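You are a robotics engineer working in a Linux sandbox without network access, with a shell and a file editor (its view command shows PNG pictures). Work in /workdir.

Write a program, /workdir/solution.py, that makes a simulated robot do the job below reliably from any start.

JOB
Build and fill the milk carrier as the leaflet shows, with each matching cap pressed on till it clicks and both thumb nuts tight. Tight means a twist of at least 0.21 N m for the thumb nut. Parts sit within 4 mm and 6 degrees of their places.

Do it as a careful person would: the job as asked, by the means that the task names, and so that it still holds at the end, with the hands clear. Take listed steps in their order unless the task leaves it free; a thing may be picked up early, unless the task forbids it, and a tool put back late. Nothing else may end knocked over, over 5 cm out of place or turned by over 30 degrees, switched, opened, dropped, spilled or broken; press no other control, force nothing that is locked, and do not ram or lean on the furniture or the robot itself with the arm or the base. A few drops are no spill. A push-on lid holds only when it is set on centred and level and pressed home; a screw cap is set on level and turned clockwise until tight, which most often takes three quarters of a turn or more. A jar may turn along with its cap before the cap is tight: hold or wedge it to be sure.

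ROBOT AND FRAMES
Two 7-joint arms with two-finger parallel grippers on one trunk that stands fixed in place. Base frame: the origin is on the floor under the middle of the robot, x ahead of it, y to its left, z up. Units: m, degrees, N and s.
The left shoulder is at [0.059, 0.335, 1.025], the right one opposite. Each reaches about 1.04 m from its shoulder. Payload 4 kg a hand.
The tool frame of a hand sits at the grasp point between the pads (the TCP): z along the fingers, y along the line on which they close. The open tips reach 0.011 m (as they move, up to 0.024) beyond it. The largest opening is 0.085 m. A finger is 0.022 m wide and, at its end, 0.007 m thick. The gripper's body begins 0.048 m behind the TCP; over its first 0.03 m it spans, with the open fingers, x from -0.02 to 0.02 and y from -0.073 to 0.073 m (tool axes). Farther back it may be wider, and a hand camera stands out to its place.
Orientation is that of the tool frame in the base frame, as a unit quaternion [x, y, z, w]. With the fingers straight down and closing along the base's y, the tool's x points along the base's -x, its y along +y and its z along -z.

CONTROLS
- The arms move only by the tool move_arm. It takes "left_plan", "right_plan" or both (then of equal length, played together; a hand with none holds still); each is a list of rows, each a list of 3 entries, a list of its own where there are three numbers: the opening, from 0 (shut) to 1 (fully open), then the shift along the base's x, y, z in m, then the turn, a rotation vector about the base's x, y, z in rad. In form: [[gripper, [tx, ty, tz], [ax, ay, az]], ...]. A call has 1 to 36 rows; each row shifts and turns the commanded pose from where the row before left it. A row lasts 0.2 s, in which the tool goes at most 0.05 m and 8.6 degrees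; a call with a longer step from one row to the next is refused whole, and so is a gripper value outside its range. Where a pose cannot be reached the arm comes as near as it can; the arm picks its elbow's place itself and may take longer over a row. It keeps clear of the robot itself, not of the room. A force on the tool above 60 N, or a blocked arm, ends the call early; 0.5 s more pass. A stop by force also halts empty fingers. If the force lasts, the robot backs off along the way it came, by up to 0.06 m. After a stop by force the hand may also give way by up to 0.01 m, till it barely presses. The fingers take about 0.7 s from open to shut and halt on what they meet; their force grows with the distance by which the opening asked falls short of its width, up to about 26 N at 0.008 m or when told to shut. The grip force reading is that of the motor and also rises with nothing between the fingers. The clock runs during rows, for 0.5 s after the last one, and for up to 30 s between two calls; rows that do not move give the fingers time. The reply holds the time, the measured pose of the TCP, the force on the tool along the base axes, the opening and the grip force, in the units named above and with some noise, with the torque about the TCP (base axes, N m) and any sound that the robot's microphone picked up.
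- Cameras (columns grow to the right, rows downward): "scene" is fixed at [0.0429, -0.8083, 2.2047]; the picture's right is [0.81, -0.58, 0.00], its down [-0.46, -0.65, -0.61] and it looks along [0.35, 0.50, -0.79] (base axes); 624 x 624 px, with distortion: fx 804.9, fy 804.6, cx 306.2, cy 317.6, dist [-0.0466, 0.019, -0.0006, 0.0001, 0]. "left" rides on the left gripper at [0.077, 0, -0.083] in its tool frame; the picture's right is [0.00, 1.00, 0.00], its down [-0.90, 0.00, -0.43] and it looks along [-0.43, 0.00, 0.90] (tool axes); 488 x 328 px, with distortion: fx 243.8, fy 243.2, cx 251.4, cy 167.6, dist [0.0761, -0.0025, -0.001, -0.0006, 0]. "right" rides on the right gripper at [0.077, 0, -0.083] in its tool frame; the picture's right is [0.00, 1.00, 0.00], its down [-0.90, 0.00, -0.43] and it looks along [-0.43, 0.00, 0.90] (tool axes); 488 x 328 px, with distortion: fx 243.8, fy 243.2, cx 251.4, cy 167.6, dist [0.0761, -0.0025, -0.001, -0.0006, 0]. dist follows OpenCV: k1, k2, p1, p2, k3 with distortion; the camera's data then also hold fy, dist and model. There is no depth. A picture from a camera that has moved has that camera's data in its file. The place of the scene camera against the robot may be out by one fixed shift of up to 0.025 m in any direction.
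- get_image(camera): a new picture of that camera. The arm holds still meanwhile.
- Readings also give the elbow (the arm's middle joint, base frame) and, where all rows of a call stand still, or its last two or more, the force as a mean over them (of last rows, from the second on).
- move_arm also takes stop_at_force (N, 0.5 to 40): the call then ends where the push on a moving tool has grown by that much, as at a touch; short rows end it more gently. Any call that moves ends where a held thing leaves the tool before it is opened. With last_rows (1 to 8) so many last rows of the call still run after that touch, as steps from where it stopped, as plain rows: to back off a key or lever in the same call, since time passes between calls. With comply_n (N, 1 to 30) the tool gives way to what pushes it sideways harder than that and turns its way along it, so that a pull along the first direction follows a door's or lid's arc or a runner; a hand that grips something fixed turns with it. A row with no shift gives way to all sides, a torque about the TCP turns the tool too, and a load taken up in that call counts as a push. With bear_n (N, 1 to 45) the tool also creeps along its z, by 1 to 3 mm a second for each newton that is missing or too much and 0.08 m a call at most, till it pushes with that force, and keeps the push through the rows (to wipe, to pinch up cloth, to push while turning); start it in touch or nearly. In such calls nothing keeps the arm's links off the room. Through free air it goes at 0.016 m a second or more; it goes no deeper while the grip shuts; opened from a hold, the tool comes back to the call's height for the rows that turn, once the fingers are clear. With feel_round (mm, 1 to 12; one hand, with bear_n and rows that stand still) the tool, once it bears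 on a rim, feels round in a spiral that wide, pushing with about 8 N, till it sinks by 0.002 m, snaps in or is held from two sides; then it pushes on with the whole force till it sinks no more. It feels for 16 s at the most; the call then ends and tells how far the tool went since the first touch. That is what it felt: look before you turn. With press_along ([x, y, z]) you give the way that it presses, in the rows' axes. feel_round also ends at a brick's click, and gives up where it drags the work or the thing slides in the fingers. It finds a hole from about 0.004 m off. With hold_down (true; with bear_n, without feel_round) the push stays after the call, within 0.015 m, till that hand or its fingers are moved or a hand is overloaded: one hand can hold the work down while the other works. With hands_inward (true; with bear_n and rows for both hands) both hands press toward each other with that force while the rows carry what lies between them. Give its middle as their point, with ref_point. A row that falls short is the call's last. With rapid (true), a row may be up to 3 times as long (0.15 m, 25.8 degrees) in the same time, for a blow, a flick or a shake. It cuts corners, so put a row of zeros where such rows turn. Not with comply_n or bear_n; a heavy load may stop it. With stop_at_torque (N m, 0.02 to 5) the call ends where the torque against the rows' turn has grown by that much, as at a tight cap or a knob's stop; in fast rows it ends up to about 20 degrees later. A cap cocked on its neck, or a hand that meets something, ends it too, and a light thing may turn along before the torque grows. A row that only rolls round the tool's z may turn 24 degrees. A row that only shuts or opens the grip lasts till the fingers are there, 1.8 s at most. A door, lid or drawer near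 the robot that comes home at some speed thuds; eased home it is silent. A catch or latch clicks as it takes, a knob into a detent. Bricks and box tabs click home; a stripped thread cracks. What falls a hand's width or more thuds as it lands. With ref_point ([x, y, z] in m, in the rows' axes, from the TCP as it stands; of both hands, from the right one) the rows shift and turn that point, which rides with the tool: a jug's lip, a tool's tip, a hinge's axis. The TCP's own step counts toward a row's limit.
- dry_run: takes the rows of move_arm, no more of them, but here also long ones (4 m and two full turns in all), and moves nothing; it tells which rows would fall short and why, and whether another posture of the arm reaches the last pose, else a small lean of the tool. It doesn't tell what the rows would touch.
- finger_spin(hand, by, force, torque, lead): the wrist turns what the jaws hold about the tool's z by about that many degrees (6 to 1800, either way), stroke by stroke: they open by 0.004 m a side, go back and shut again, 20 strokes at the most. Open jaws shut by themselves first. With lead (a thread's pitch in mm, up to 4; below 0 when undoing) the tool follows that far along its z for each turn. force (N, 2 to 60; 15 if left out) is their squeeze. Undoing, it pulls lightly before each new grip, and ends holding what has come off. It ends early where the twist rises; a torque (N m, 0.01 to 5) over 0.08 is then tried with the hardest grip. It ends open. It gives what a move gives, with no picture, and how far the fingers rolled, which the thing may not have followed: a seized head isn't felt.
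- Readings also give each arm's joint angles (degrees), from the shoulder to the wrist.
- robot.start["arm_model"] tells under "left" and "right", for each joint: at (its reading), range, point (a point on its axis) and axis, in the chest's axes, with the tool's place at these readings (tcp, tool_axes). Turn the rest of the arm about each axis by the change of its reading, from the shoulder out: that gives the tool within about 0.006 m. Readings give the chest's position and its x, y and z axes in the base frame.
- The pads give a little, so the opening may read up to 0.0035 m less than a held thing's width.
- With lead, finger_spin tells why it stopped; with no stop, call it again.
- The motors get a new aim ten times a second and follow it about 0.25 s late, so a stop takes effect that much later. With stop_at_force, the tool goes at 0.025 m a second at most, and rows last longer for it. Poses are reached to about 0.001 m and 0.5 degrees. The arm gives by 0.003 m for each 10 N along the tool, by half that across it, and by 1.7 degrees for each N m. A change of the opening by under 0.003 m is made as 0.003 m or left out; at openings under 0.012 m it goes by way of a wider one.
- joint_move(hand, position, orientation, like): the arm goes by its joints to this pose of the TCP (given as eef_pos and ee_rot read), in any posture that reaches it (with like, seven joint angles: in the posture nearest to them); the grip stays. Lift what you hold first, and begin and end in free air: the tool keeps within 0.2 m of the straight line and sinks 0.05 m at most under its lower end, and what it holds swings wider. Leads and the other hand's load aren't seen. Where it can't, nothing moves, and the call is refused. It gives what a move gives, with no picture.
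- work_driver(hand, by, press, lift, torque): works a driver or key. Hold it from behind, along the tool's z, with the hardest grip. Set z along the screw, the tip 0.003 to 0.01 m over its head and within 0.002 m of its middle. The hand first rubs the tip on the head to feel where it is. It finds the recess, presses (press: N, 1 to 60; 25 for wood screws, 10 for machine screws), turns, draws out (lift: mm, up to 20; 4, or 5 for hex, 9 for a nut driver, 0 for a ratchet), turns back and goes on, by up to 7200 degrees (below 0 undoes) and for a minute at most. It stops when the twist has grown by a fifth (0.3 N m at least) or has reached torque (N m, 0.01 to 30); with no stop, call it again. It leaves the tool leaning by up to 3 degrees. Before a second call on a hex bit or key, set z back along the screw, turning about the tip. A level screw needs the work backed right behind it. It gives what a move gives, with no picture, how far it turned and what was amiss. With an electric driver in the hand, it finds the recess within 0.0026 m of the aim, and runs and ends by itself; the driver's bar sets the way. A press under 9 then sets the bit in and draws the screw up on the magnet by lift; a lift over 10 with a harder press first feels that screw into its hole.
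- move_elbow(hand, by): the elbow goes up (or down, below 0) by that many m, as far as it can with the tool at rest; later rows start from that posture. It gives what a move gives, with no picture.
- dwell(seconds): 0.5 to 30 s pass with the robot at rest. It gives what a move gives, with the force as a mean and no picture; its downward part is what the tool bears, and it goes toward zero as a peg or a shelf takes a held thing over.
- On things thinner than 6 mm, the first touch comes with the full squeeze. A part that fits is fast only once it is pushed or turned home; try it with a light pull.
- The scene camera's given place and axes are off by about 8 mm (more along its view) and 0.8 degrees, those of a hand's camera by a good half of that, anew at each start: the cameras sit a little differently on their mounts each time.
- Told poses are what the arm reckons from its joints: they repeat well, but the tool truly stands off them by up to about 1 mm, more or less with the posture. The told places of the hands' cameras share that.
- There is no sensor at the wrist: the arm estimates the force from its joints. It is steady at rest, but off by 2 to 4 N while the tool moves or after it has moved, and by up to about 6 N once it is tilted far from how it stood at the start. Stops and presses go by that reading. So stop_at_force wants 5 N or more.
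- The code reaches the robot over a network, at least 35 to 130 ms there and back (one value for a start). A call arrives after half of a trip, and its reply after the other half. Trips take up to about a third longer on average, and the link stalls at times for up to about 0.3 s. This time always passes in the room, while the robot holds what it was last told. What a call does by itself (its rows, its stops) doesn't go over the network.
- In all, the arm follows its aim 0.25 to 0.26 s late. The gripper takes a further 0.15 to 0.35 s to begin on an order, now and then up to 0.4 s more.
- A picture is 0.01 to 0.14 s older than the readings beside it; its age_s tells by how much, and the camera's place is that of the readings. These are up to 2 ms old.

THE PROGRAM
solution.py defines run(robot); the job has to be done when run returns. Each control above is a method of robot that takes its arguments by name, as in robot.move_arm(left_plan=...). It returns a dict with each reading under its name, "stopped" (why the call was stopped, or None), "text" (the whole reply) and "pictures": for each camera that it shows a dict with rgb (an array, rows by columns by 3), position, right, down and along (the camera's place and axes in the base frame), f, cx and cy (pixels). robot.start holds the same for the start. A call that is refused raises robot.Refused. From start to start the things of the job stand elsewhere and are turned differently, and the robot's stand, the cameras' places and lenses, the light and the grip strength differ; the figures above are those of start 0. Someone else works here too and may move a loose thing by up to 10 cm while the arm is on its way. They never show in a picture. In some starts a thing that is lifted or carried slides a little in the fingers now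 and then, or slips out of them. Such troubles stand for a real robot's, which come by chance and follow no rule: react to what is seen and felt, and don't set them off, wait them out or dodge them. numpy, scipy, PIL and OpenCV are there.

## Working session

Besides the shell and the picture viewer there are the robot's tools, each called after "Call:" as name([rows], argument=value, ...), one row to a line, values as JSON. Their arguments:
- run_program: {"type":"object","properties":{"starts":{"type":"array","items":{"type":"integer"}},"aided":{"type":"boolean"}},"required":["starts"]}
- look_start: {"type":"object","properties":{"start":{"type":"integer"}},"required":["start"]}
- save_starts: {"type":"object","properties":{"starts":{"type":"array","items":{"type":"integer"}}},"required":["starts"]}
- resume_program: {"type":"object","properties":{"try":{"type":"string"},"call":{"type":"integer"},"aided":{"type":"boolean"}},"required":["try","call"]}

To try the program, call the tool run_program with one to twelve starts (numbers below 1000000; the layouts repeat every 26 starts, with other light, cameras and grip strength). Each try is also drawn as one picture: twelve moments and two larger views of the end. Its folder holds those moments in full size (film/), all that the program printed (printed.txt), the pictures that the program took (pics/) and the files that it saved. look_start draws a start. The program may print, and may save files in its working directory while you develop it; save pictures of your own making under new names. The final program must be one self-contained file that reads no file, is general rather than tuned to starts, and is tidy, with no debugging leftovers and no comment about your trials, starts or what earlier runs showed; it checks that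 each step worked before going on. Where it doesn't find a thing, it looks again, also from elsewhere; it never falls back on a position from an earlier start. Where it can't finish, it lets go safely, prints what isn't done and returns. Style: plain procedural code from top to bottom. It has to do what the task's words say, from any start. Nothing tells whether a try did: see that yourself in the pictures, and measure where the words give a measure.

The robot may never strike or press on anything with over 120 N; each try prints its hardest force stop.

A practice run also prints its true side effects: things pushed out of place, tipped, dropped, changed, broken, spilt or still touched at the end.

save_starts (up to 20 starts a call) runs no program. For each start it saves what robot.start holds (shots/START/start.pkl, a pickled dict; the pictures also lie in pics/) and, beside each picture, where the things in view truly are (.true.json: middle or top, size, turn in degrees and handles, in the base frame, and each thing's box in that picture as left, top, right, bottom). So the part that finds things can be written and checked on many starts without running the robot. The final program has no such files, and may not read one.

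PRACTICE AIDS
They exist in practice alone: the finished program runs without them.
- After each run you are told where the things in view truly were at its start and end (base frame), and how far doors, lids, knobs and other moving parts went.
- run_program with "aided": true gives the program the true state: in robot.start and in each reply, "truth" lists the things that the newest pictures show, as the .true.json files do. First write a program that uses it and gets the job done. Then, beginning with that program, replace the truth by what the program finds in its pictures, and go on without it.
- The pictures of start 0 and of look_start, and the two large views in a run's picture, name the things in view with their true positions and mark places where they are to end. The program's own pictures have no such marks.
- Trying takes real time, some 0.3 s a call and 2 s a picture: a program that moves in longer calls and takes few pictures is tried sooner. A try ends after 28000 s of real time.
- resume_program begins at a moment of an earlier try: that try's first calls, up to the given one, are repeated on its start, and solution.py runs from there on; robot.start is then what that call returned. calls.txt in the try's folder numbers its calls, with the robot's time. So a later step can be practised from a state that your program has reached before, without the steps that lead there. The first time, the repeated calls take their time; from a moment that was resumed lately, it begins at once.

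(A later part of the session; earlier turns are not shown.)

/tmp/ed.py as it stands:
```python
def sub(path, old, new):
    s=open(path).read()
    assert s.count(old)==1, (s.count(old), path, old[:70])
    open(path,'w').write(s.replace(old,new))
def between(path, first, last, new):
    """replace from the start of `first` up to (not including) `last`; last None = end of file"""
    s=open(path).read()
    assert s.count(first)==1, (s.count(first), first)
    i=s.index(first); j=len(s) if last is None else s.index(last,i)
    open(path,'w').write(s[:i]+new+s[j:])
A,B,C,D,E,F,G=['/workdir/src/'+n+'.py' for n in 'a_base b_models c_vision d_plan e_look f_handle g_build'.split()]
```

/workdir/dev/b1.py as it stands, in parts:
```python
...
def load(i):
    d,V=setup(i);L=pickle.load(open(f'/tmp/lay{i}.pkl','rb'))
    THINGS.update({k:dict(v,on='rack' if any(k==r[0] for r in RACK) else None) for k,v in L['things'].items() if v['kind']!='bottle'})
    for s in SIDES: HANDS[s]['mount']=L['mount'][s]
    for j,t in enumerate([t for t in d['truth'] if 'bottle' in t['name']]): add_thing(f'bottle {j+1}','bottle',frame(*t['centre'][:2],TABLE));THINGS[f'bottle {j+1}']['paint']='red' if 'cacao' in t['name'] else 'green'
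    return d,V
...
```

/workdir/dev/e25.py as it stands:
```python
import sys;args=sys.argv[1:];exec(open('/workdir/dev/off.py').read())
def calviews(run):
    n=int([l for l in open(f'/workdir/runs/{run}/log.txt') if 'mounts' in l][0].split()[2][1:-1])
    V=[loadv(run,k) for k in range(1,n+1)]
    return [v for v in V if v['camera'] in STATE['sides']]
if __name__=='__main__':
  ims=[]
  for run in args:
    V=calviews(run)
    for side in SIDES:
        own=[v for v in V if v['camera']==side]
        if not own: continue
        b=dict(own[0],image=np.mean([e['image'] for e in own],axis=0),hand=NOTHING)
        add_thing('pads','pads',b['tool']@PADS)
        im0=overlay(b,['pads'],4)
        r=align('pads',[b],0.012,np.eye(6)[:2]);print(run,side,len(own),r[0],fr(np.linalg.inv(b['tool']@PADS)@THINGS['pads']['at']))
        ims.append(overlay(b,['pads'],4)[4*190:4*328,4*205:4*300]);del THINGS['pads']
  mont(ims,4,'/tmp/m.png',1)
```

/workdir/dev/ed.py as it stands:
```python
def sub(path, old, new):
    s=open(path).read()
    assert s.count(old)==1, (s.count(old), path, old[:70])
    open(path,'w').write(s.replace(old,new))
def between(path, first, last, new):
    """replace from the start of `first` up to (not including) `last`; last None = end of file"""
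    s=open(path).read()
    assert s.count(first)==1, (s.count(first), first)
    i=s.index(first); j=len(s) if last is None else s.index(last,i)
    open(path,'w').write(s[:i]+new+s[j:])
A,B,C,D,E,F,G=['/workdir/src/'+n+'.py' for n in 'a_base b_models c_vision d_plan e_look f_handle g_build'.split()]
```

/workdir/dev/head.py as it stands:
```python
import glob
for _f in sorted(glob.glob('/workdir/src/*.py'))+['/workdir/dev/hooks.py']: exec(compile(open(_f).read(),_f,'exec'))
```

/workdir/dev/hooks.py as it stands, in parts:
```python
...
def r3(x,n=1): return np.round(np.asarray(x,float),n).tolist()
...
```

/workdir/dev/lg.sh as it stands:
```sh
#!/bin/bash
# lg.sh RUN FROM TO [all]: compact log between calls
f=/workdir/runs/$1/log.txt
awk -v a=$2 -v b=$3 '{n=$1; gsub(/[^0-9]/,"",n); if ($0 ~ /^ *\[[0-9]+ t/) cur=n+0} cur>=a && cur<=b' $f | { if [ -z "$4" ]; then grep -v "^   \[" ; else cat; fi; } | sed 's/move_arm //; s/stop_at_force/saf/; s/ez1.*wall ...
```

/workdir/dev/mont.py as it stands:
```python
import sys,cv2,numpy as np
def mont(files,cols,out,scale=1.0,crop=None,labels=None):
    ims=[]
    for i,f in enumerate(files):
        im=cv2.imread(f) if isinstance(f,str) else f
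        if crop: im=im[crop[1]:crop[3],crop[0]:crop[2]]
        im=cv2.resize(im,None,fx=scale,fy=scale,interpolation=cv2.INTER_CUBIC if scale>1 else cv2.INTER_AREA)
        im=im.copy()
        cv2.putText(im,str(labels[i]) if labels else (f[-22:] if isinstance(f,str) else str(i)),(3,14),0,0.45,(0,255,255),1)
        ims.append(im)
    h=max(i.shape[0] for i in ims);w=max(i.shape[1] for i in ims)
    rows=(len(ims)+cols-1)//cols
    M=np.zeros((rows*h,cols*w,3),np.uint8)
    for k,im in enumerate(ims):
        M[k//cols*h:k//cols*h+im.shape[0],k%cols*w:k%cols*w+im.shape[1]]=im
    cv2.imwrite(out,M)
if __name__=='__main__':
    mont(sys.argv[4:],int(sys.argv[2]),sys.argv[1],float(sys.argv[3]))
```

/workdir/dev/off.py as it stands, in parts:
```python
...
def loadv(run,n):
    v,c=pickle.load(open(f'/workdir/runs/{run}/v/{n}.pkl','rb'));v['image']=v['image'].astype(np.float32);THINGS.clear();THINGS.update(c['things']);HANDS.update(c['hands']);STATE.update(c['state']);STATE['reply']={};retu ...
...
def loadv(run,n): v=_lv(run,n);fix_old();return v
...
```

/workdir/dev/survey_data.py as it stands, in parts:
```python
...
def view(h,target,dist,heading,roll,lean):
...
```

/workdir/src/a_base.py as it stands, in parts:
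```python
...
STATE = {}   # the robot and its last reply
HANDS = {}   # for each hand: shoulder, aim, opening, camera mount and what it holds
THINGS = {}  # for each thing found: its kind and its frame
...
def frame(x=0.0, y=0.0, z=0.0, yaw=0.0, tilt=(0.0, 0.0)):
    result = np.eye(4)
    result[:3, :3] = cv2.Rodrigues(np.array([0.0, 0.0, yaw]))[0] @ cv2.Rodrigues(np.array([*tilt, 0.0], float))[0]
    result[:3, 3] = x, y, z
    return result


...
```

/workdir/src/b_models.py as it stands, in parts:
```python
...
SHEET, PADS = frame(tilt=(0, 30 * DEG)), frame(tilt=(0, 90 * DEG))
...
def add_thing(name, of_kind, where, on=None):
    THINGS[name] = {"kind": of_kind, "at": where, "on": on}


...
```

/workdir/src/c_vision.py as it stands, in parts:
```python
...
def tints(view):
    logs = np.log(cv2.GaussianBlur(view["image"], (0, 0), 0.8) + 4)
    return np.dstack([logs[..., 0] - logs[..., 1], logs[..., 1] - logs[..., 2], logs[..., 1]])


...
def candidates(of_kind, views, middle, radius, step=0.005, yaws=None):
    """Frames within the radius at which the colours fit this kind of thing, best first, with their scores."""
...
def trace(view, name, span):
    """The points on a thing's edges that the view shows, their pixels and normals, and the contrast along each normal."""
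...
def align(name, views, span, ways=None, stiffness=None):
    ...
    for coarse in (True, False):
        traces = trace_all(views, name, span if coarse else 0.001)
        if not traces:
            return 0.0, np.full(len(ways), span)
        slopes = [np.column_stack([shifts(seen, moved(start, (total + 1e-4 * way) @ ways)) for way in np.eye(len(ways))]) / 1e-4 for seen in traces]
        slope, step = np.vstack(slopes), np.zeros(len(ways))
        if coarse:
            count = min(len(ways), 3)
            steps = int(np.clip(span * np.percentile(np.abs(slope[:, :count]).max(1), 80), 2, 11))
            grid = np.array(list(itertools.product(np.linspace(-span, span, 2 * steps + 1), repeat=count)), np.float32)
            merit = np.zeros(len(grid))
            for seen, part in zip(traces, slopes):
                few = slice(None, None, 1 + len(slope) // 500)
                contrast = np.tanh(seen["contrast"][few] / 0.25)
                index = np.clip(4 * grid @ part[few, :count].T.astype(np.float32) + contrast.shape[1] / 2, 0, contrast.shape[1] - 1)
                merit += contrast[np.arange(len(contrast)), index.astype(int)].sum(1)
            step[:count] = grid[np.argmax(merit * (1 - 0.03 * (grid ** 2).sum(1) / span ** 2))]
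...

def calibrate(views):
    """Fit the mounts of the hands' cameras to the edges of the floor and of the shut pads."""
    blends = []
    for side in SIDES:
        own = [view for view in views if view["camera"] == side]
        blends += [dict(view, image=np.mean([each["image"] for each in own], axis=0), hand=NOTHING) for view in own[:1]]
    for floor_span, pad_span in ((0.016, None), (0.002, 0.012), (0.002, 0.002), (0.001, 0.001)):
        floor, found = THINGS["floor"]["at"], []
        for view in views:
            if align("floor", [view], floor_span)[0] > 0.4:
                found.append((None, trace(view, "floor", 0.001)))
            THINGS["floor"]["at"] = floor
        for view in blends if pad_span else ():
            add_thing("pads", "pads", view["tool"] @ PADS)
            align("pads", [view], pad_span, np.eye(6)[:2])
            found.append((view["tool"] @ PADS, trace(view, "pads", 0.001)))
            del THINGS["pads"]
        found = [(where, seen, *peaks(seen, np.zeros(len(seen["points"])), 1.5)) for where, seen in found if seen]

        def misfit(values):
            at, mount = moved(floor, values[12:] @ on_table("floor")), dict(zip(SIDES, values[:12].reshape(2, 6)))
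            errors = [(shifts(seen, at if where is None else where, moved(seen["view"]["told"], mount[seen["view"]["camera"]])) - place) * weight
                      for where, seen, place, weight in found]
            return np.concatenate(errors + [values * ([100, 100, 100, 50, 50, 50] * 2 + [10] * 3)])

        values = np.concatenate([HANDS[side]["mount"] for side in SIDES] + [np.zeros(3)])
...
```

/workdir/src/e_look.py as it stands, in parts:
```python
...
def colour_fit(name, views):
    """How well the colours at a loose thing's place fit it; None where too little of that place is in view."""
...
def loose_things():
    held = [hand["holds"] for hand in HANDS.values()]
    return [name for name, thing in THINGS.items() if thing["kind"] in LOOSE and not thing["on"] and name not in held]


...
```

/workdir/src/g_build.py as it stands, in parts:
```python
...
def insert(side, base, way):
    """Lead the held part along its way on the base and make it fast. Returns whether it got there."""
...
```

View /tmp/m.png

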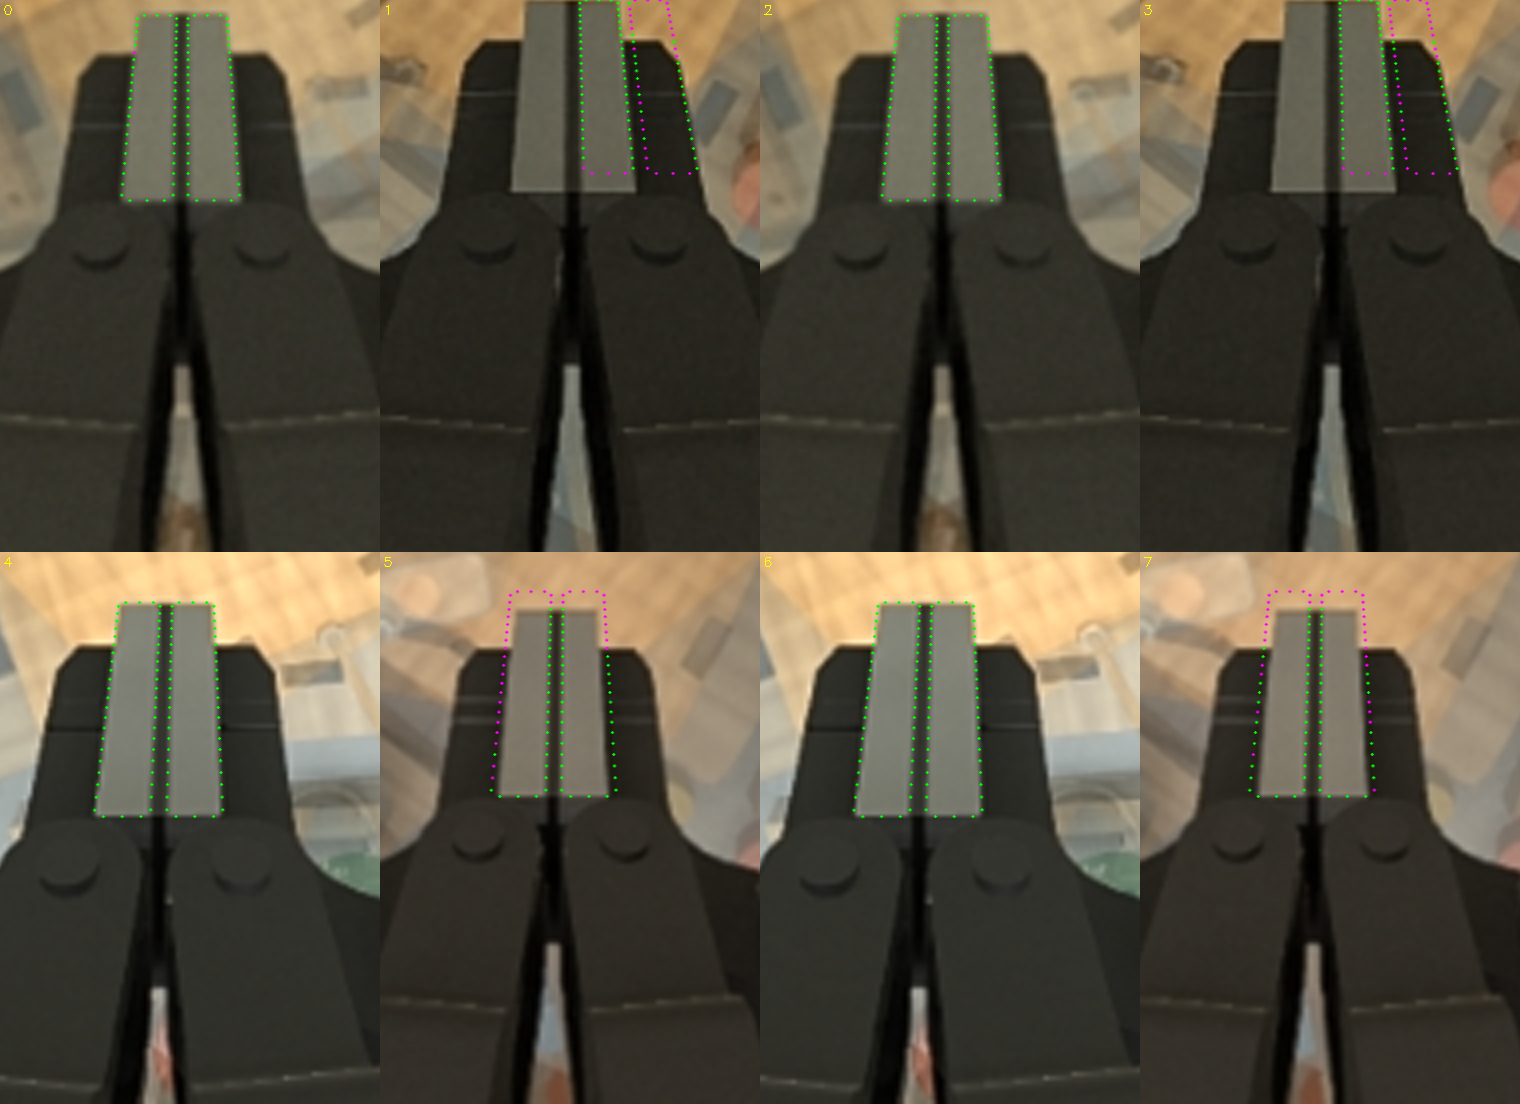

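```bash
cd /workdir; python3 - <<'EOF'
exec(open('/workdir/dev/ed.py').read())
sub(C,'''.max(1), 80), 2, 11))''','''.max(1), 80), 2, 11 if count == 3 else 30))''')
EOF
cat > dev/e26.py <<'EOF'
import sys;args=sys.argv[1:];exec(open('/workdir/dev/e25.py').read().split("if __name__")[0])
_al2=align;SH=[]
def align(name,views,span,*a):
    c=THINGS[name]['at'];r=_al2(name,views,span,*a)
    if name=='pads': SH.append((round(r[0],2),*r3((np.linalg.inv(c)@THINGS[name]['at'])[:2,3]*1000,0)))
    return r
for run in args:
    V=calviews(run);SH.clear();STATE['reply']={}
    calibrate(V);n=len(STATE['sides'])
    print(run[:3],run[9:],[r3(HANDS[s]['mount']*1000) for s in STATE['sides']],SH[:n],[s[0] for s in SH[-n:]])
EOF
OMP_NUM_THREADS=1 python3 dev/e26.py $(ls runs | grep -E "^02[012]") 2>&1 | sed 's/, /,/g; s/np.float64//g'
```

```text
020 0 [[-5.5,1.8,-1.4,-4.4,3.6,2.3],[0.6,1.7,-2.9,-1.6,4.4,0.5]] [((1.0),-0.0,1.0),((1.0),0.0,-1.0)] [(1.0),(1.0)]
020 15 [[-2.0,0.0,4.2,2.1,4.0,5.7]] [((1.0),2.0,-0.0)] [(1.0)]
020 8 [[-3.5,-0.7,-3.7,-1.1,-1.0,-4.8]] [((1.0),1.0,-0.0)] [(1.0)]
021 26 [[0.7,2.0,-1.8,-0.7,0.2,5.8],[-0.5,4.1,2.9,-1.8,-1.2,-4.4]] [((1.0),-1.0,0.0),((1.0),1.0,-1.0)] [(1.0),(1.0)]
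021 27 [[2.9,-1.4,2.6,7.0,-2.6,-0.3],[1.5,-5.3,-10.9,-2.8,0.1,-2.3]] [((0.98),3.0,-0.0),((0.66),4.0,1.0)] [(1.0),(0.99)]
021 28 [[0.4,0.5,5.2,-2.3,-5.2,-0.9],[0.5,-1.0,11.2,-4.7,7.3,-5.8]] [((1.0),2.0,1.0),((0.78),7.0,-5.0)] [(1.0),(1.0)]
021 32 [[-1.1,2.3,-1.0,3.3,-5.2,2.0],[5.5,-0.8,0.5,4.3,-5.4,-5.2]] [((1.0),0.0,2.0),((1.0),2.0,-0.0)] [(1.0),(1.0)]
021 38 [[3.6,5.6,-5.0,-6.9,0.3,0.9]] [((1.0),0.0,-1.0)] [(1.0)]
021 41 [[-3.3,-0.2,-2.1,0.1,0.6,9.3]] [((1.0),0.0,1.0)] [(1.0)]
021 42 [[0.1,5.7,3.3,-8.0,1.4,7.7],[0.8,1.9,-6.1,-6.6,-3.5,0.2]] [((0.98),3.0,1.0),((0.78),3.0,0.0)] [(1.0),(1.0)]
021 44 [[-0.6,-4.4,-7.2,4.1,2.4,6.5],[1.5,2.3,0.5,-4.6,-2.9,-1.9]] [((0.99),1.0,2.0),((1.0),2.0,1.0)] [(1.0),(0.99)]
021 45 [[2.9,1.1,-4.9,-7.7,10.1,7.0]] [((1.0),-0.0,-0.0)] [(1.0)]
021 48 [[0.2,0.4,2.6,0.5,2.5,5.8]] [((0.97),3.0,2.0)] [(1.0)]
022 26 [[0.7,2.0,-1.8,-1.1,0.2,6.0],[-0.6,4.2,3.0,-1.1,-0.3,-4.8]] [((1.0),-0.0,0.0),((1.0),1.0,-1.0)] [(1.0),(1.0)]
022 27 [[3.0,-1.5,2.5,7.0,-2.9,2.9],[1.7,-5.1,-10.6,-2.1,-0.6,0.7]] [((1.0),3.0,-0.0),((0.64),2.0,1.0)] [(1.0),(0.98)]
022 28 [[0.4,0.5,5.2,-2.2,-5.3,1.8],[0.7,-1.0,11.2,-4.0,6.3,-2.8]] [((0.98),2.0,2.0),((0.75),7.0,2.0)] [(0.99),(1.0)]
022 29 [[-1.5,-1.5,-3.1,1.0,4.6,5.0],[0.1,-1.1,3.7,-0.3,0.8,-2.0]] [((1.0),-0.0,1.0),((1.0),-1.0,2.0)] [(1.0),(1.0)]
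022 30 [[-1.1,-2.9,-3.7,10.2,0.9,-10.0],[-2.9,-0.0,-8.3,-5.5,8.3,-17.6]] [((1.0),2.0,0.0),((1.0),0.0,0.0)] [(1.0),(1.0)]
022 31 [[-0.3,0.5,-0.6,-2.4,1.7,-6.9],[-0.3,-2.8,3.3,6.6,-0.8,-8.0]] [((1.0),2.0,1.0),((1.0),0.0,-1.0)] [(1.0),(1.0)]
022 41 [[-3.4,-0.3,-2.1,-0.3,0.4,3.5]] [((1.0),1.0,0.0)] [(1.0)]
022 42 [[0.0,5.8,3.3,-7.6,1.4,6.0],[0.8,1.8,-6.3,-6.6,-3.4,-1.7]] [((0.99),3.0,0.0),((0.96),2.0,-2.0)] [(1.0),(1.0)]
```

```bash
cd /workdir; python3 - <<'EOF'
exec(open('/workdir/dev/ed.py').read())
sub(C,'''        for view in blends if pad_span else ():
            add_thing("pads", "pads", view["tool"] @ PADS)
            align("pads", [view], pad_span, np.eye(6)[:2])
            found.append((view["tool"] @ PADS, trace(view, "pads", 0.001)))
            del THINGS["pads"]
''','''        found += [(view["tool"] @ PADS, trace_pads(view, pad_span)) for view in blends if pad_span]
''')
sub(C,'''def calibrate(views):''','''def trace_pads(view, span):
    """The trace of the shut pads, at the depth at which they fit the view best."""
    options = []
    for depth in (0, -span / 2.5, span / 2.5):
        add_thing("pads", "pads", view["tool"] @ PADS @ frame(z=depth))
        options.append((align("pads", [view], span, np.eye(6)[:2])[0], trace(view, "pads", 0.001)))
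    del THINGS["pads"]
    return max(options, key=lambda option: option[0])[1]


def calibrate(views):''')
EOF
sed -i 's/SH\[:n\],\[s\[0\] for s in SH\[-n:\]\]/[s[0] for s in SH[:3*n]]/' dev/e26.py; OMP_NUM_THREADS=1 python3 dev/e26.py 021_start27 022_start27 021_start28 022_start28 021_start42 022_start26 022_start29 2>&1 | sed 's/, /,/g; s/np.float64//g'; dev/lg.sh 022_start31 40 53 a; dev/lg.sh 022_start28 436 484 a | cut -c1-140
```

```text
021 27 [[2.9,-1.4,2.6,7.0,-2.6,-0.3],[1.5,-5.3,-10.9,-2.8,0.1,-2.3]] [(0.98),(0.88),(0.58),(0.66),(1.0),(0.65)]
022 27 [[3.0,-1.5,2.5,7.0,-2.9,2.9],[1.7,-5.2,-10.6,-2.1,-0.6,0.7]] [(1.0),(0.88),(0.58),(0.64),(1.0),(0.68)]
021 28 [[0.4,0.5,5.2,-2.3,-5.2,-0.9],[0.5,-1.0,11.2,-4.7,7.3,-5.8]] [(1.0),(0.75),(0.58),(0.78),(0.59),(0.33)]
022 28 [[0.4,0.5,5.2,-2.2,-5.3,1.8],[0.7,-1.0,11.2,-4.0,6.3,-2.8]] [(0.98),(0.79),(0.68),(0.75),(1.0),(0.44)]
021 42 [[0.1,5.7,3.3,-8.0,1.4,7.7],[0.8,1.9,-6.1,-6.6,-3.5,0.2]] [(0.98),(0.82),(0.59),(0.78),(0.92),(0.51)]
022 26 [[0.7,2.0,-1.8,-1.1,0.2,6.0],[-0.6,4.2,3.0,-1.1,-0.3,-4.8]] [(1.0),(0.59),(0.55),(1.0),(0.75),(0.56)]
022 29 [[-1.5,-1.5,-3.1,1.0,4.6,5.0],[0.1,-1.1,3.7,-0.3,0.8,-2.0]] [(1.0),(0.75),(0.6),(1.0),(0.56),(0.73)]
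   [40 t73] right 8 {} pos[546.1,-18.3,1081] F[-0.7,0.4,0.4] op0 j7 -57.9   
   [42 t75] right 8 {} pos[693.1,-269.1,1071.9] F[0.5,1.1,0.3] op0 j7 -26.4   
   [44 t77] right 5 {} pos[545.3,-318.3,1081.7] F[-0.2,1.5,1.4] op0 j7 -9.1   
[45 t77 p15] search leaflet 1 [[912,29]] 3.6s
[45 t77 p15] search block 2 [[546,-143],[793,-359]] 1.4s
[45 t77 p15] search bottle 4 [[680,-275],[887,-250],[564,-256],[580,-344]] 1.0s
[45 t77 p15] search bar 1 [[863,-11]] 6.0s
[45 t77 p15] search cap 4 [[532,527],[540,166],[547,49],[588,362]] 0.9s
[45 t77 p15] search nut 2 [[540,233],[707,-173]] 0.5s
[46 t93 p15] CHECKPOINT 46 survey
[46 t93 p15] SET ASIDE cap 2
[46 t93 p15] TAKE cap 2 right 15.9 grip [-1.4,-1.4,26.3] rot[-164.4,-68.1,-7.2] to [702.6,-378.6,740] rot[0,0,-45.1]
   [47 t101] right 13 {} pos[537.1,148,938.4] F[0.4,0.6,-0.5] op54.4 j7 -14.5   
   [48 t102] right 2 {} pos[536.1,148.1,957.3] F[0.5,0.6,-0.5] op54.4 j7 -13.7   
   [49 t103] right 2 {} pos[536.4,156.1,944.1] F[-0.9,-0.2,0.6] op54.4 j7 -13.3   
   [50 t104] right 2 {} pos[535.3,156.3,963.5] F[-0.1,0.3,0.7] op54.4 j7 -12.4   
   [51 t105] right 2 {} pos[535.2,159.5,947.5] F[-0.1,0.2,-0.2] op54.4 j7 -12.5   
   [52 t106] right 2 {} pos[535.6,159.9,967.2] F[-0.6,0.9,-0.1] op54.4 j7 -11.6   
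[52 t106 p15] TROUBLE the right arm was held up: fell short
[52 t106 p15] CHECKPOINT 52 trouble
   [53 t110] right 12 {} pos[431.5,-265.5,1099.9] F[-0.8,0.6,0.2] op54.4 j7 3.3   
[53 t110 p15] SET ASIDE cap 2
[53 t110 p15] TAKE cap 2 right 15.9 grip [-1.4,-1.4,26.3] rot[-164.4,-68.1,-7.2] to [702.6,-378.6,740] rot[0,0,-45.1]
   [436 t723] move_elbow left 0 {'hand': 'left','by': 0.1} pos[584.8,391.2,959] F[-3.2,0.5,-0.9] op54.5 j7 84.2   
   [437 t724] left 2 {} pos[587.9,374.2,958.4] F[-1,0,-0.7] op54.5 j7 72.5   
   [438 t725] left 2 {} pos[591,384.6,920.6] F[-1.3,0.2,-1.3] op54.5 j7 74.6   
   [439 t726] left 2 {} pos[599.3,404.7,845.3] F[-1.2,0,0.5] op54.5 j7 78.1   
   [440 t727] move_elbow left 0 {'hand': 'left','by': 0.1} pos[598.8,404.5,844.6] F[-1.4,-0.5,-0.4] op54.5 j7 78.1   
   [441 t728] left 2 {} pos[602.8,414.4,806.2] F[-2.1,-0.3,-0.8] op54.5 j7 80.6   
[442 t728 p85] align cap 3 [85] 0.003 share 0.05 d [-1.3,1.4,0] rot[0,0,0]
[442 t728 p85] align cap 3 [85] 0.012 share 0.07 d [-8.8,-7.4,0] rot[0,0,0]
[442 t728 p85] FIND AGAIN cap 3
   [443 t729] left 2 {} pos[604.2,374.1,863.3] F[-1.6,-0.5,-1.4] op0 j7 80.3   
   [444 t730] move_elbow left 0 {'hand': 'left','by': 0.1} pos[604.5,374.1,863.5] F[-1.7,-0.4,-0.5] op0 j7 80.3   
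   [445 t731] left 2 {} pos[605.9,353.9,892.1] F[-0.9,-0.4,-0.4] op0 j7 79.9   
   [446 t732] move_elbow left 0 {'hand': 'left','by': 0.1} pos[605.5,353.3,892.2] F[-1.2,-0.3,-0.4] op0 j7 79.9   
   [447 t733] left 2 {} pos[593.5,374.6,908.4] F[-1.3,-0.1,-1.2] op0 j7 70   
   [448 t734] left 2 {} pos[582,395.8,924] F[-1.3,-0.7,-0.1] op0 j7 59   
   [449 t735] left 2 {} pos[569.6,416.9,938.9] F[-0.9,-0.5,-1.1] op0 j7 45   
   [450 t736] left 2 {} pos[568.3,412.1,942.3] F[-2.2,-0.7,-0.5] op0 j7 38.6   
   [451 t737] left 2 {} pos[567.2,401.3,949.6] F[-1.4,0.9,-0.1] op0 j7 26   
   [452 t738] left 3 {} pos[564.5,384.7,960.1] F[-1.6,0.7,-1] op0 j7 1   
   [453 t739] left 4 {} pos[560.8,363.2,973.9] F[-1.1,0.8,-1.2] op0 j7 -41.2   
   [454 t741] left 6 {} pos[574.6,392.4,942.4] F[-0.6,1.4,-0.8] op0 j7 -42.4   
[455 t741 p86] search cap 2 [] 0.1s
   [456 t743] left 6 {} pos[448.6,231.8,1061.1] F[-0.2,0,-0.4] op0 j7 -7.8   
   [457 t744] left 3 {} pos[406.5,178.4,1101] F[-0.9,0.1,-0.2] op0 j7 1.2   
   [458 t749] right 29 {} pos[520.8,176.2,943.9] F[1.1,0.2,-0.6] op0 j7 17.9   
   [459 t751] right 2 {} pos[520,176.5,963.9] F[0.3,0.2,-1.6] op0 j7 9.4   
   [460 t752] right 20 {} pos[520.1,176.1,964.3] F[0.2,0,-1.6] op0 j7 9.4   
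   [461 t753] right 2 {} pos[520.1,176.1,964.2] F[0.2,0.2,-1.5] op0 j7 9.4   
   [462 t754] right 20 {} pos[520.1,176.1,964.2] F[0.4,0.1,-1.6] op0 j7 9.4   
   [463 t755] right 2 {} pos[520.1,176.1,964.2] F[0.2,0.4,-1.5] op0 j7 9.4   
[463 t755 p86] TROUBLE the right arm was held up: fell short
[463 t755 p86] CHECKPOINT 463 trouble
   [464 t758] right 13 {} pos[435.9,-301.7,1099.9] F[0.1,-0.2,1.2] op0 j7 4.3   
[465 t761 p86] CHECKPOINT 465 room
[465 t761 p86] SEAT cap [0,0,128] rot[0,0,0]
[465 t761 p86] TAKE cap 3 left 15.4 grip [0,0,25.4] rot[142.8,-109.6,0] to [564.7,-19.4,884] rot[0,0,4.3]
   [466 t763] left 2 {} pos[455.9,237.8,1057.8] F[-0.6,-0.8,0.1] op54.1 j7 32.2   
   [467 t764] left 3 {} pos[529.1,326.8,995.2] F[-1.2,-0.8,0.3] op54.1 j7 62   
   [468 t766] left 2 {} pos[578.5,385.3,953] F[-1.6,-1.4,0] op54.1 j7 77.6   
   [469 t766] left 2 {} pos[602,414.6,932.3] F[-1,1.2,0.1] op54.1 j7 84.3   
   [471 t768] left 2 {} pos[600.9,415.3,934] F[-1.9,0.2,-0.2] op54.1 j7 86.9   
   [472 t768] left 2 {} pos[592.1,419.8,944.3] F[0.3,-1.7,-0.3] op54.1 j7 95.4   
   [473 t770] left 2 {} pos[583.8,423.6,953.6] F[-0.4,0.7,-1] op54.1 j7 104.7   
   [474 t770] left 2 {} pos[579.5,426,957.8] F[-0.8,0.2,-1.1] op54.1 j7 109.3   
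   [475 t772] left 2 {} pos[582.3,409.5,958.7] F[-1.4,-0.2,0] op54.1 j7 98.6   
   [476 t772] left 2 {} pos[585.5,391.5,958.3] F[-0.6,0.5,-0.2] op54.1 j7 87.3   
   [477 t774] left 2 {} pos[588,374.4,958] F[-0.6,-0.6,-1.4] op54.1 j7 76   
   [478 t774] left 2 {} pos[592.1,383.9,920.6] F[-1.3,-0.1,-1.4] op54.1 j7 78.5   
   [479 t775] left 2 {} pos[599.6,404.5,844.5] F[-1.3,-0.7,-0.7] op54.1 j7 82.5   
   [480 t776] left 2 {} pos[602.7,415,804.4] F[-1.3,-0.3,-1.1] op54.1 j7 84.4   
[481 t776 p88] align cap 3 [88] 0.003 share 0.03 d [1,-0.9,0] rot[0,0,0]
[481 t776 p88] align cap 3 [88] 0.012 share 0.07 d [-4.5,7.9,0] rot[0,0,0]
[481 t776 p88] FIND AGAIN cap 3
   [482 t778] left 2 {} pos[605.4,373.4,863.3] F[-0.6,-0.4,-0.7] op0 j7 83.7   
   [483 t779] left 2 {} pos[606.1,353.6,892.8] F[-0.3,-0.1,0.2] op0 j7 82.7   
   [484 t780] left 2 {} pos[594.1,374.6,908.2] F[-0.6,0.3,-1.1] op0 j7 73.5   
```

```bash
cd /workdir; cat dev/show.py; dev/lg.sh 022_start28 484 500 | cut -c1-140; grep -n "search cap" runs/022_start28/log.txt | head -3;  OMP_NUM_THREADS=1 python3 dev/show.py runs/022_start28 1 3 10 84 85 86 87 89
```

```text
# python show.py RUN z cols n1 n2 ... : overlays of stored views, each with the state stored at the next picture where the thing didn't move
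import sys,os;run=os.path.abspath(sys.argv[1]);os.chdir('/tmp');sys.path.insert(0,'/workdir/dev')
exec(open('/workdir/dev/head.py').read())
from mont import mont
def loadv(n,run=run):
    v,c=pickle.load(open(f'{run}/v/{n}.pkl','rb'));v['image']=v['image'].astype(np.float32);THINGS.clear();THINGS.update(c['things']);HANDS.update(c['hands']);STATE.update(c['state']);STATE['reply']={};return v
if __name__=='__main__':
    z=float(sys.argv[2]);ns=sys.argv[4:]
    mont([overlay(loadv(int(n)),z=z) for n in ns],int(sys.argv[3]),'/tmp/m.png',1,labels=ns)
[492 t788 p89] search cap 2 [[528,412]] 0.1s
[492 t788 p89] took False
[492 t788 p89] TAKE cap 3 left 15.5 grip [0,0,25.4] rot[155.9,-90,0] to [564.7,-19.4,884] rot[0,0,-10.7]
40:[46 t76 p15] search cap 4 [[520.0, 92.0], [891.0, 200.0], [603.0, 415.0], [501.0, 253.0]] 0.7s
550:[455 t741 p86] search cap 2 [] 0.1s
592:[492 t788 p89] search cap 2 [[528.0, 412.0]] 0.1sTraceback (most recent call last):
  File "/workdir/dev/show.py", line 9, in <module>
    mont([overlay(loadv(int(n)),z=z) for n in ns],int(sys.argv[3]),'/tmp/m.png',1,labels=ns)
                  ~~~~~^^^^^^^^
  File "/workdir/dev/show.py", line 6, in loadv
    v,c=pickle.load(open(f'{run}/v/{n}.pkl','rb'));v['image']=v['image'].astype(np.float32);THINGS.clear();THINGS.update(c['things']);HANDS.update(c['hands']);STATE.update(c['state']);STATE['reply']={};return v
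                    ~~~~^^^^^^^^^^^^^^^^^^^^^^^^^
FileNotFoundError: [Errno 2] No such file or directory: '<function run at 0x7f7661bc2660>/v/10.pkl'
```

View /tmp/m.png

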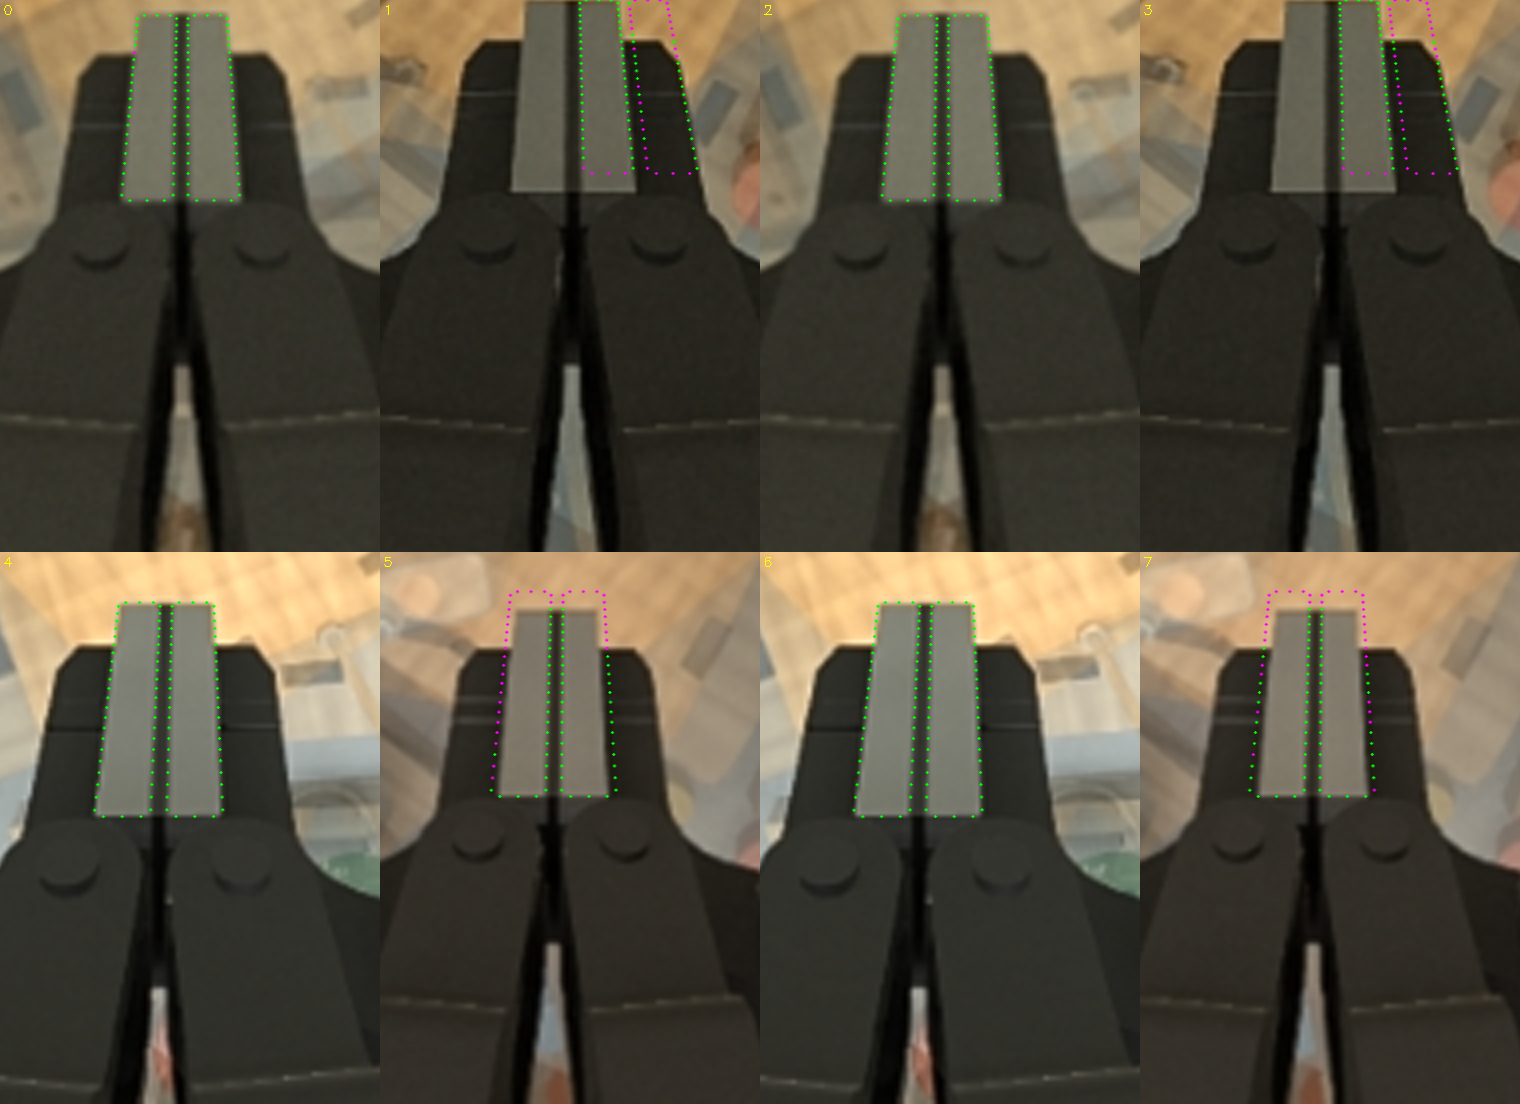

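```bash
cd /workdir; cat > dev/head.py <<'EOF'
import glob
_keep=globals().get('run')
for _f in sorted(glob.glob('/workdir/src/*.py'))+['/workdir/dev/hooks.py']: exec(compile(open(_f).read(),_f,'exec'))
run=_keep
EOF
rm /tmp/m.png; OMP_NUM_THREADS=1 python3 dev/show.py runs/022_start28 1 3 10 84 85 86 87 89
```

```text
(no output)
```

View /tmp/m.png

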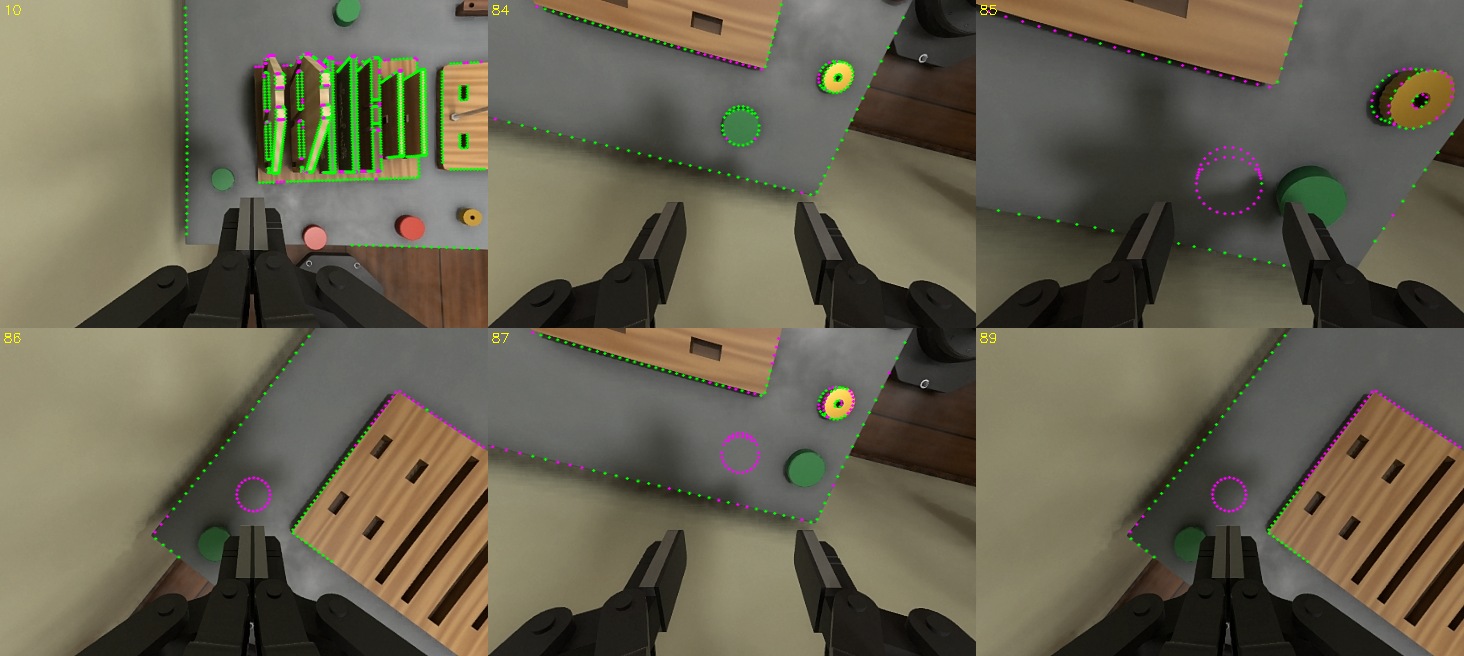

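```bash
cd /workdir; cat > dev/e27.py <<'EOF'
exec(open('/workdir/dev/off.py').read())
V=[loadv('022_start28',n) for n in (85,86)]
t=THINGS.pop('cap 3')
for vs in (V[:1],V[1:],V):
  for w,s in itertools.islice(candidates('cap',vs,t['at'][:3,3],0.15),4):
    add_thing('trial','cap',w);sh=align('trial',vs,0.006)[0];print(len(vs),r3(w[:2,3]*1000),round(s,2),round(sh,2),r3(THINGS['trial']['at'][:2,3]*1000));del THINGS['trial']
print(tints(V[1])[215,212]-STATE['left grey'],tints(V[1])[180,215]-STATE['left grey'])
for n in (74,75,76):
    v=loadv('022_start42',n);print(n,[(k,colour_fit(k,[v])) for k in loose_things() if colour_fit(k,[v]) is not None])
EOF
OMP_NUM_THREADS=1 python3 dev/e27.py; dev/lg.sh 022_start42 296 306 | cut -c1-140
```

```text
1 [552.6, 404.5] 0.76 0.34 [546.9, 411.1]
1 [527.6, 404.5] 0.57 0.06 [531.4, 411.3]
1 [537.6, 414.5] 0.6 0.89 [527.7, 412.8]
2 [552.6, 404.5] 0.71 0.32 [546.9, 411.0]
2 [532.6, 419.5] 0.6 0.34 [527.4, 413.0]
[-0.5991  0.5849 -0.4742] [ 0.0063  0.113  -0.7238]
74 [('block 2', np.float64(0.9500000000000001)), ('bottle 2', np.float64(0.8333333333333335)), ('bottle 3', np.float64(0.7333333333333333)), ('nut 2', np.float64(1.0)), ('nut 1', np.float64(0.4000000000000001))]
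75 [('block 2', np.float64(0.8838709677419354)), ('bottle 1', np.float64(0.8611111111111113)), ('bottle 2', np.float64(0.8888888888888891)), ('nut 1', np.float64(1.0))]
76 [('block 2', np.float64(0.9500000000000001)), ('bottle 2', np.float64(0.8333333333333335)), ('bottle 3', np.float64(0.7333333333333333)), ('nut 2', np.float64(1.0)), ('nut 1', np.float64(0.4000000000000001))]
[298 t501 p63] align floor [63] 0.003 share 0.75 d [0.1,0.3,0] rot[0,0,0]
[298 t501 p63] align block 1 [63] 0.003 share 0.88 d [-1.2,-0.1,0] rot[0,0,-0.3]
[299 t502 p63] CHECKPOINT 299 seated block
[299 t502 p63] SEAT block [-35.5,0,0] rot[0,0,0]
[299 t502 p63] TAKE block 2 right 20.2 grip [-4.1,0,101.2] rot[179.3,0,15.7] to [567.6,-83.1,756] rot[0,0,3.7]
[301 t506 p64] FIND AGAIN nut 1
[303 t509 p65] search nut 2 [[675,-291]] 0.1s
[303 t509 p65] took False
[303 t509 p65] TAKE block 2 right 20.2 grip [-4.1,0,101.2] rot[179.3,0,15.7] to [567.6,-83.1,756] rot[0,0,3.7]
[305 t511 p66] FIND AGAIN nut 1
```

```bash
cd /workdir; dev/lg.sh 022_start26 428 466 a | grep -v "align bottle 2 \[.*,.*,.*\]" | cut -c1-150; OMP_NUM_THREADS=1 python3 dev/slid.py 022_start26 | tr ';' '\n' | grep -E "[-\[,] ?([3-9]|[0-9][0-9])[],]|T[3-9]" | tr '\n' ';'
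```

```text
   [428 t738] right 5 {} pos[502.3,-25.6,983.7] F[2.1,0.5,2] op0 j7 28.3   
   [430 t742] right 16 {} pos[539.1,-86.7,983.6] F[1.6,0.2,1.2] op0 j7 -51.2   
[431 t742 p102] settled [565.1,-27.1,758] rot[0,0,78.6] 2s
[431 t742 p102] TAKE bottle 2 left 23.7 grip [1,1.8,146.5] rot[87.8,-152.1,3.8] to [569.3,-29.4,756] rot[0,0,63.6]
   [432 t748] right 7 {} pos[433.3,-288.2,1101.5] F[0.8,0.4,0.8] op0 j7 1.7   
   [433 t750] left 6 {} pos[536.1,-1.3,967.6] F[1.1,0.4,1.2] op47.3 j7 9   
   [434 t750] left 2 {} pos[561.2,-23.4,945.3] F[0.8,0.3,-1.4] op47.3 j7 9.7   
   [436 t753] left 11 {'saf': 8} pos[568.9,-27.4,904.5] F[-0.2,0.1,-0.9] op47.3 j7 9.9   
   [437 t755] left 2 {} pos[568.8,-27.4,904.8] F[-0.1,0.2,-0.8] op32.8 j7 9.9   
   [438 t756] left 3 {'saf': 20} pos[569.4,-27.7,918.7] F[-0.1,-0.2,2.4] op31.6 j7 9.8   
[438 t756 p103] took True
   [439 t757] left 4 {} pos[568.4,-28.1,936.7] F[2.8,-0.1,-1] op0 j7 13.2  stopped in row 1 (left hand): the held thing left the tool; the commanded p
[439 t757 p103] DROPPED bottle 2 [569.5,-29.8,789.9] rot[0,0.2,74.7] floor [601.5,23.3,756] rot[0,0,3.6] None
[440 t758 p103] CHECKPOINT 440 dropped
   [442 t760] left 2 {} pos[568.4,-28.2,936.8] F[2.6,-0.8,-1] op46.7 j7 13.2   
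   [443 t762] left 5 {} pos[566.2,-25.6,976.4] F[0.8,-1.3,-1.5] op46.7 j7 12.9   
[444 t762 p105] FIND SETTLED bottle 2
   [445 t764] left 8 {} pos[383.9,134.9,1099.4] F[1.1,-0.1,0.1] op46.7 j7 0.9   
   [446 t767] right 12 {} pos[506.6,-25.1,998.6] F[2.2,-1.1,1.2] op0 j7 34.7   
   [448 t772] right 16 {} pos[542.8,-86.9,997.7] F[0.9,-0.2,1.6] op0 j7 -47.6   
[449 t772 p107] settled [568.3,-28.2,754] rot[0,0,74.7] 3s
[450 t775 p107] CHECKPOINT 450 seated bottle
[450 t775 p107] SEAT cap [0,0,128] rot[0,0,0]
[450 t775 p107] TAKE cap 1 left 16.5 grip [-1.9,-0.5,26.3] rot[-177.6,-23.4,-7.8] to [561.3,70.5,884] rot[0,0,-101.4]
   [451 t780] right 7 {} pos[433.3,-288.7,1100] F[1.3,-0.4,1] op0 j7 0.9   
   [452 t782] left 6 {} pos[486,338.7,999.4] F[-0.5,0,-0.8] op54.1 j7 12.2   
   [453 t783] left 5 {} pos[553.4,474,933.1] F[1.5,-1.2,0] op54.1 j7 15.7   
   [455 t785] left 4 {} pos[553.4,474.1,806.3] F[1.2,0.6,-0.5] op54.1 j7 20.6   
[456 t785 p109] align cap 1 [109] 0.003 share 0.78 d [1.5,1.3,0] rot[0,0,0]
   [457 t788] left 10 {'saf': 8} pos[558.1,475.9,766.7] F[1.2,0.1,0.1] op54.1 j7 23.4   
   [458 t789] left 2 {} pos[558.2,475.8,766.9] F[1.3,0.2,0.1] op39.9 j7 23.4   
   [459 t790] left 3 {'saf': 20} pos[558.7,475.5,778.7] F[0.1,-0.7,0.3] op39.9 j7 22.8   
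[459 t790 p109] took True
   [460 t793] left 6 {} pos[558.3,475.8,946.5] F[0.3,-1.5,-0.4] op39.9 j7 15   
   [461 t794] left 6 {} pos[559.1,389.3,1002.7] F[2,1.3,-1] op33.7 j7 23.9   
[461 t794 p109] DROPPED cap 1 [561,389.2,975.8] rot[0.2,0.2,-21.8] floor [601.5,23.3,756] rot[0,0,3.6] None
[462 t796 p109] CHECKPOINT 462 dropped
   [464 t797] left 2 {} pos[558.9,389.2,1001.9] F[0.5,0.5,-0.3] op54.1 j7 23.9   
   [465 t799] left 5 {} pos[555.1,389.9,1041.9] F[0.1,-1.4,-0.4] op54.1 j7 22.9   
[466 t799 p111] FIND SETTLED cap 1
 34:end b [-5,0,-3] T4; 35:end b [-4,0,-4]; 58:short [0,0,-14]; 59:short [-1,1,-14]; 63:short [-2,0,-17]; 64:short [-2,0,-17]; 85:bottl [-2,0,-5] T3; 90:bottl [1,0,-11] T1;
```

```bash
cd /workdir; ls runs/022_start26/ runs/022_start26/pics | head -30; sed -n 459,466p runs/022_start26/calls.txt | cut -c1-400; grep -n "^   \[46[1-4] " runs/022_start26/log.txt; cat dev/raw.py
```

```text
runs/022_start26/:
calls.txt
ck
film
film.png
log.txt
pics
printed.txt
solution.py
trace.txt
v

runs/022_start26/pics:
000_left.json
000_left.png
000_right.json
000_right.png
000_scene.json
000_scene.png
006_left.json
006_left.png
010_left.json
010_left.png
014_left.json
014_left.png
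017_left.json
017_left.png
022_right.json
022_right.png
025_right.json
459 790.5 s move_arm
460 792.6 s move_arm
461 794.4 s move_arm
462 795.5 s dwell
463 795.7 s get_image
464 797.3 s move_arm
465 798.9 s move_arm
466 799.0 s get_image
603:   [461 t794] move_arm left 6 {} pos[559.1, 389.3, 1002.7] F[2.0, 1.3, -1.0] op33.7 j7 23.9 ez1.40 wall 0.27  
606:   [464 t797] move_arm left 2 {} pos[558.9, 389.2, 1001.9] F[0.5, 0.5, -0.3] op54.1 j7 23.9 ez1.40 wall 0.27  
# raw.py zoom cols x0 x1 y0 y1 RUN/n ... : raw crops of stored views
import sys;a=sys.argv[1:];exec(open('/workdir/dev/off.py').read())
z=float(a[0]);x0,x1,y0,y1=map(int,a[2:6]);ims=[]
for s in a[6:]:
    r,n=s.split('/');v=loadv(r,int(n));ims.append(cv2.resize(np.clip(v['image'][y0:y1,x0:x1,::-1]*1.3,0,255).astype(np.uint8),None,fx=z,fy=z,interpolation=cv2.INTER_CUBIC))
mont(ims,int(a[1]),'/tmp/m.png',1,labels=[s.split('start')[1] for s in a[6:]])
```

```bash
cd /workdir; python3 - <<'EOF'
import pickle,cv2,numpy as np,sys
sys.path.insert(0,'dev')
from mont import mont
v,c=pickle.load(open('runs/022_start26/v/110.pkl','rb'))
a=v['image'][:,:,::-1]
w,c=pickle.load(open('runs/022_start26/v/111.pkl','rb'))
mont([cv2.resize(a[130:400,0:270].copy(),None,fx=2.5,fy=2.5,interpolation=cv2.INTER_CUBIC),cv2.resize(w['image'][:,:,::-1].copy(),None,fx=1.4,fy=1.4)],2,'/tmp/m.png',1)
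for t in c['state']['truth']:
    if 'cap' in t['name']: print(t)
EOF
```

```text
(no output)
```

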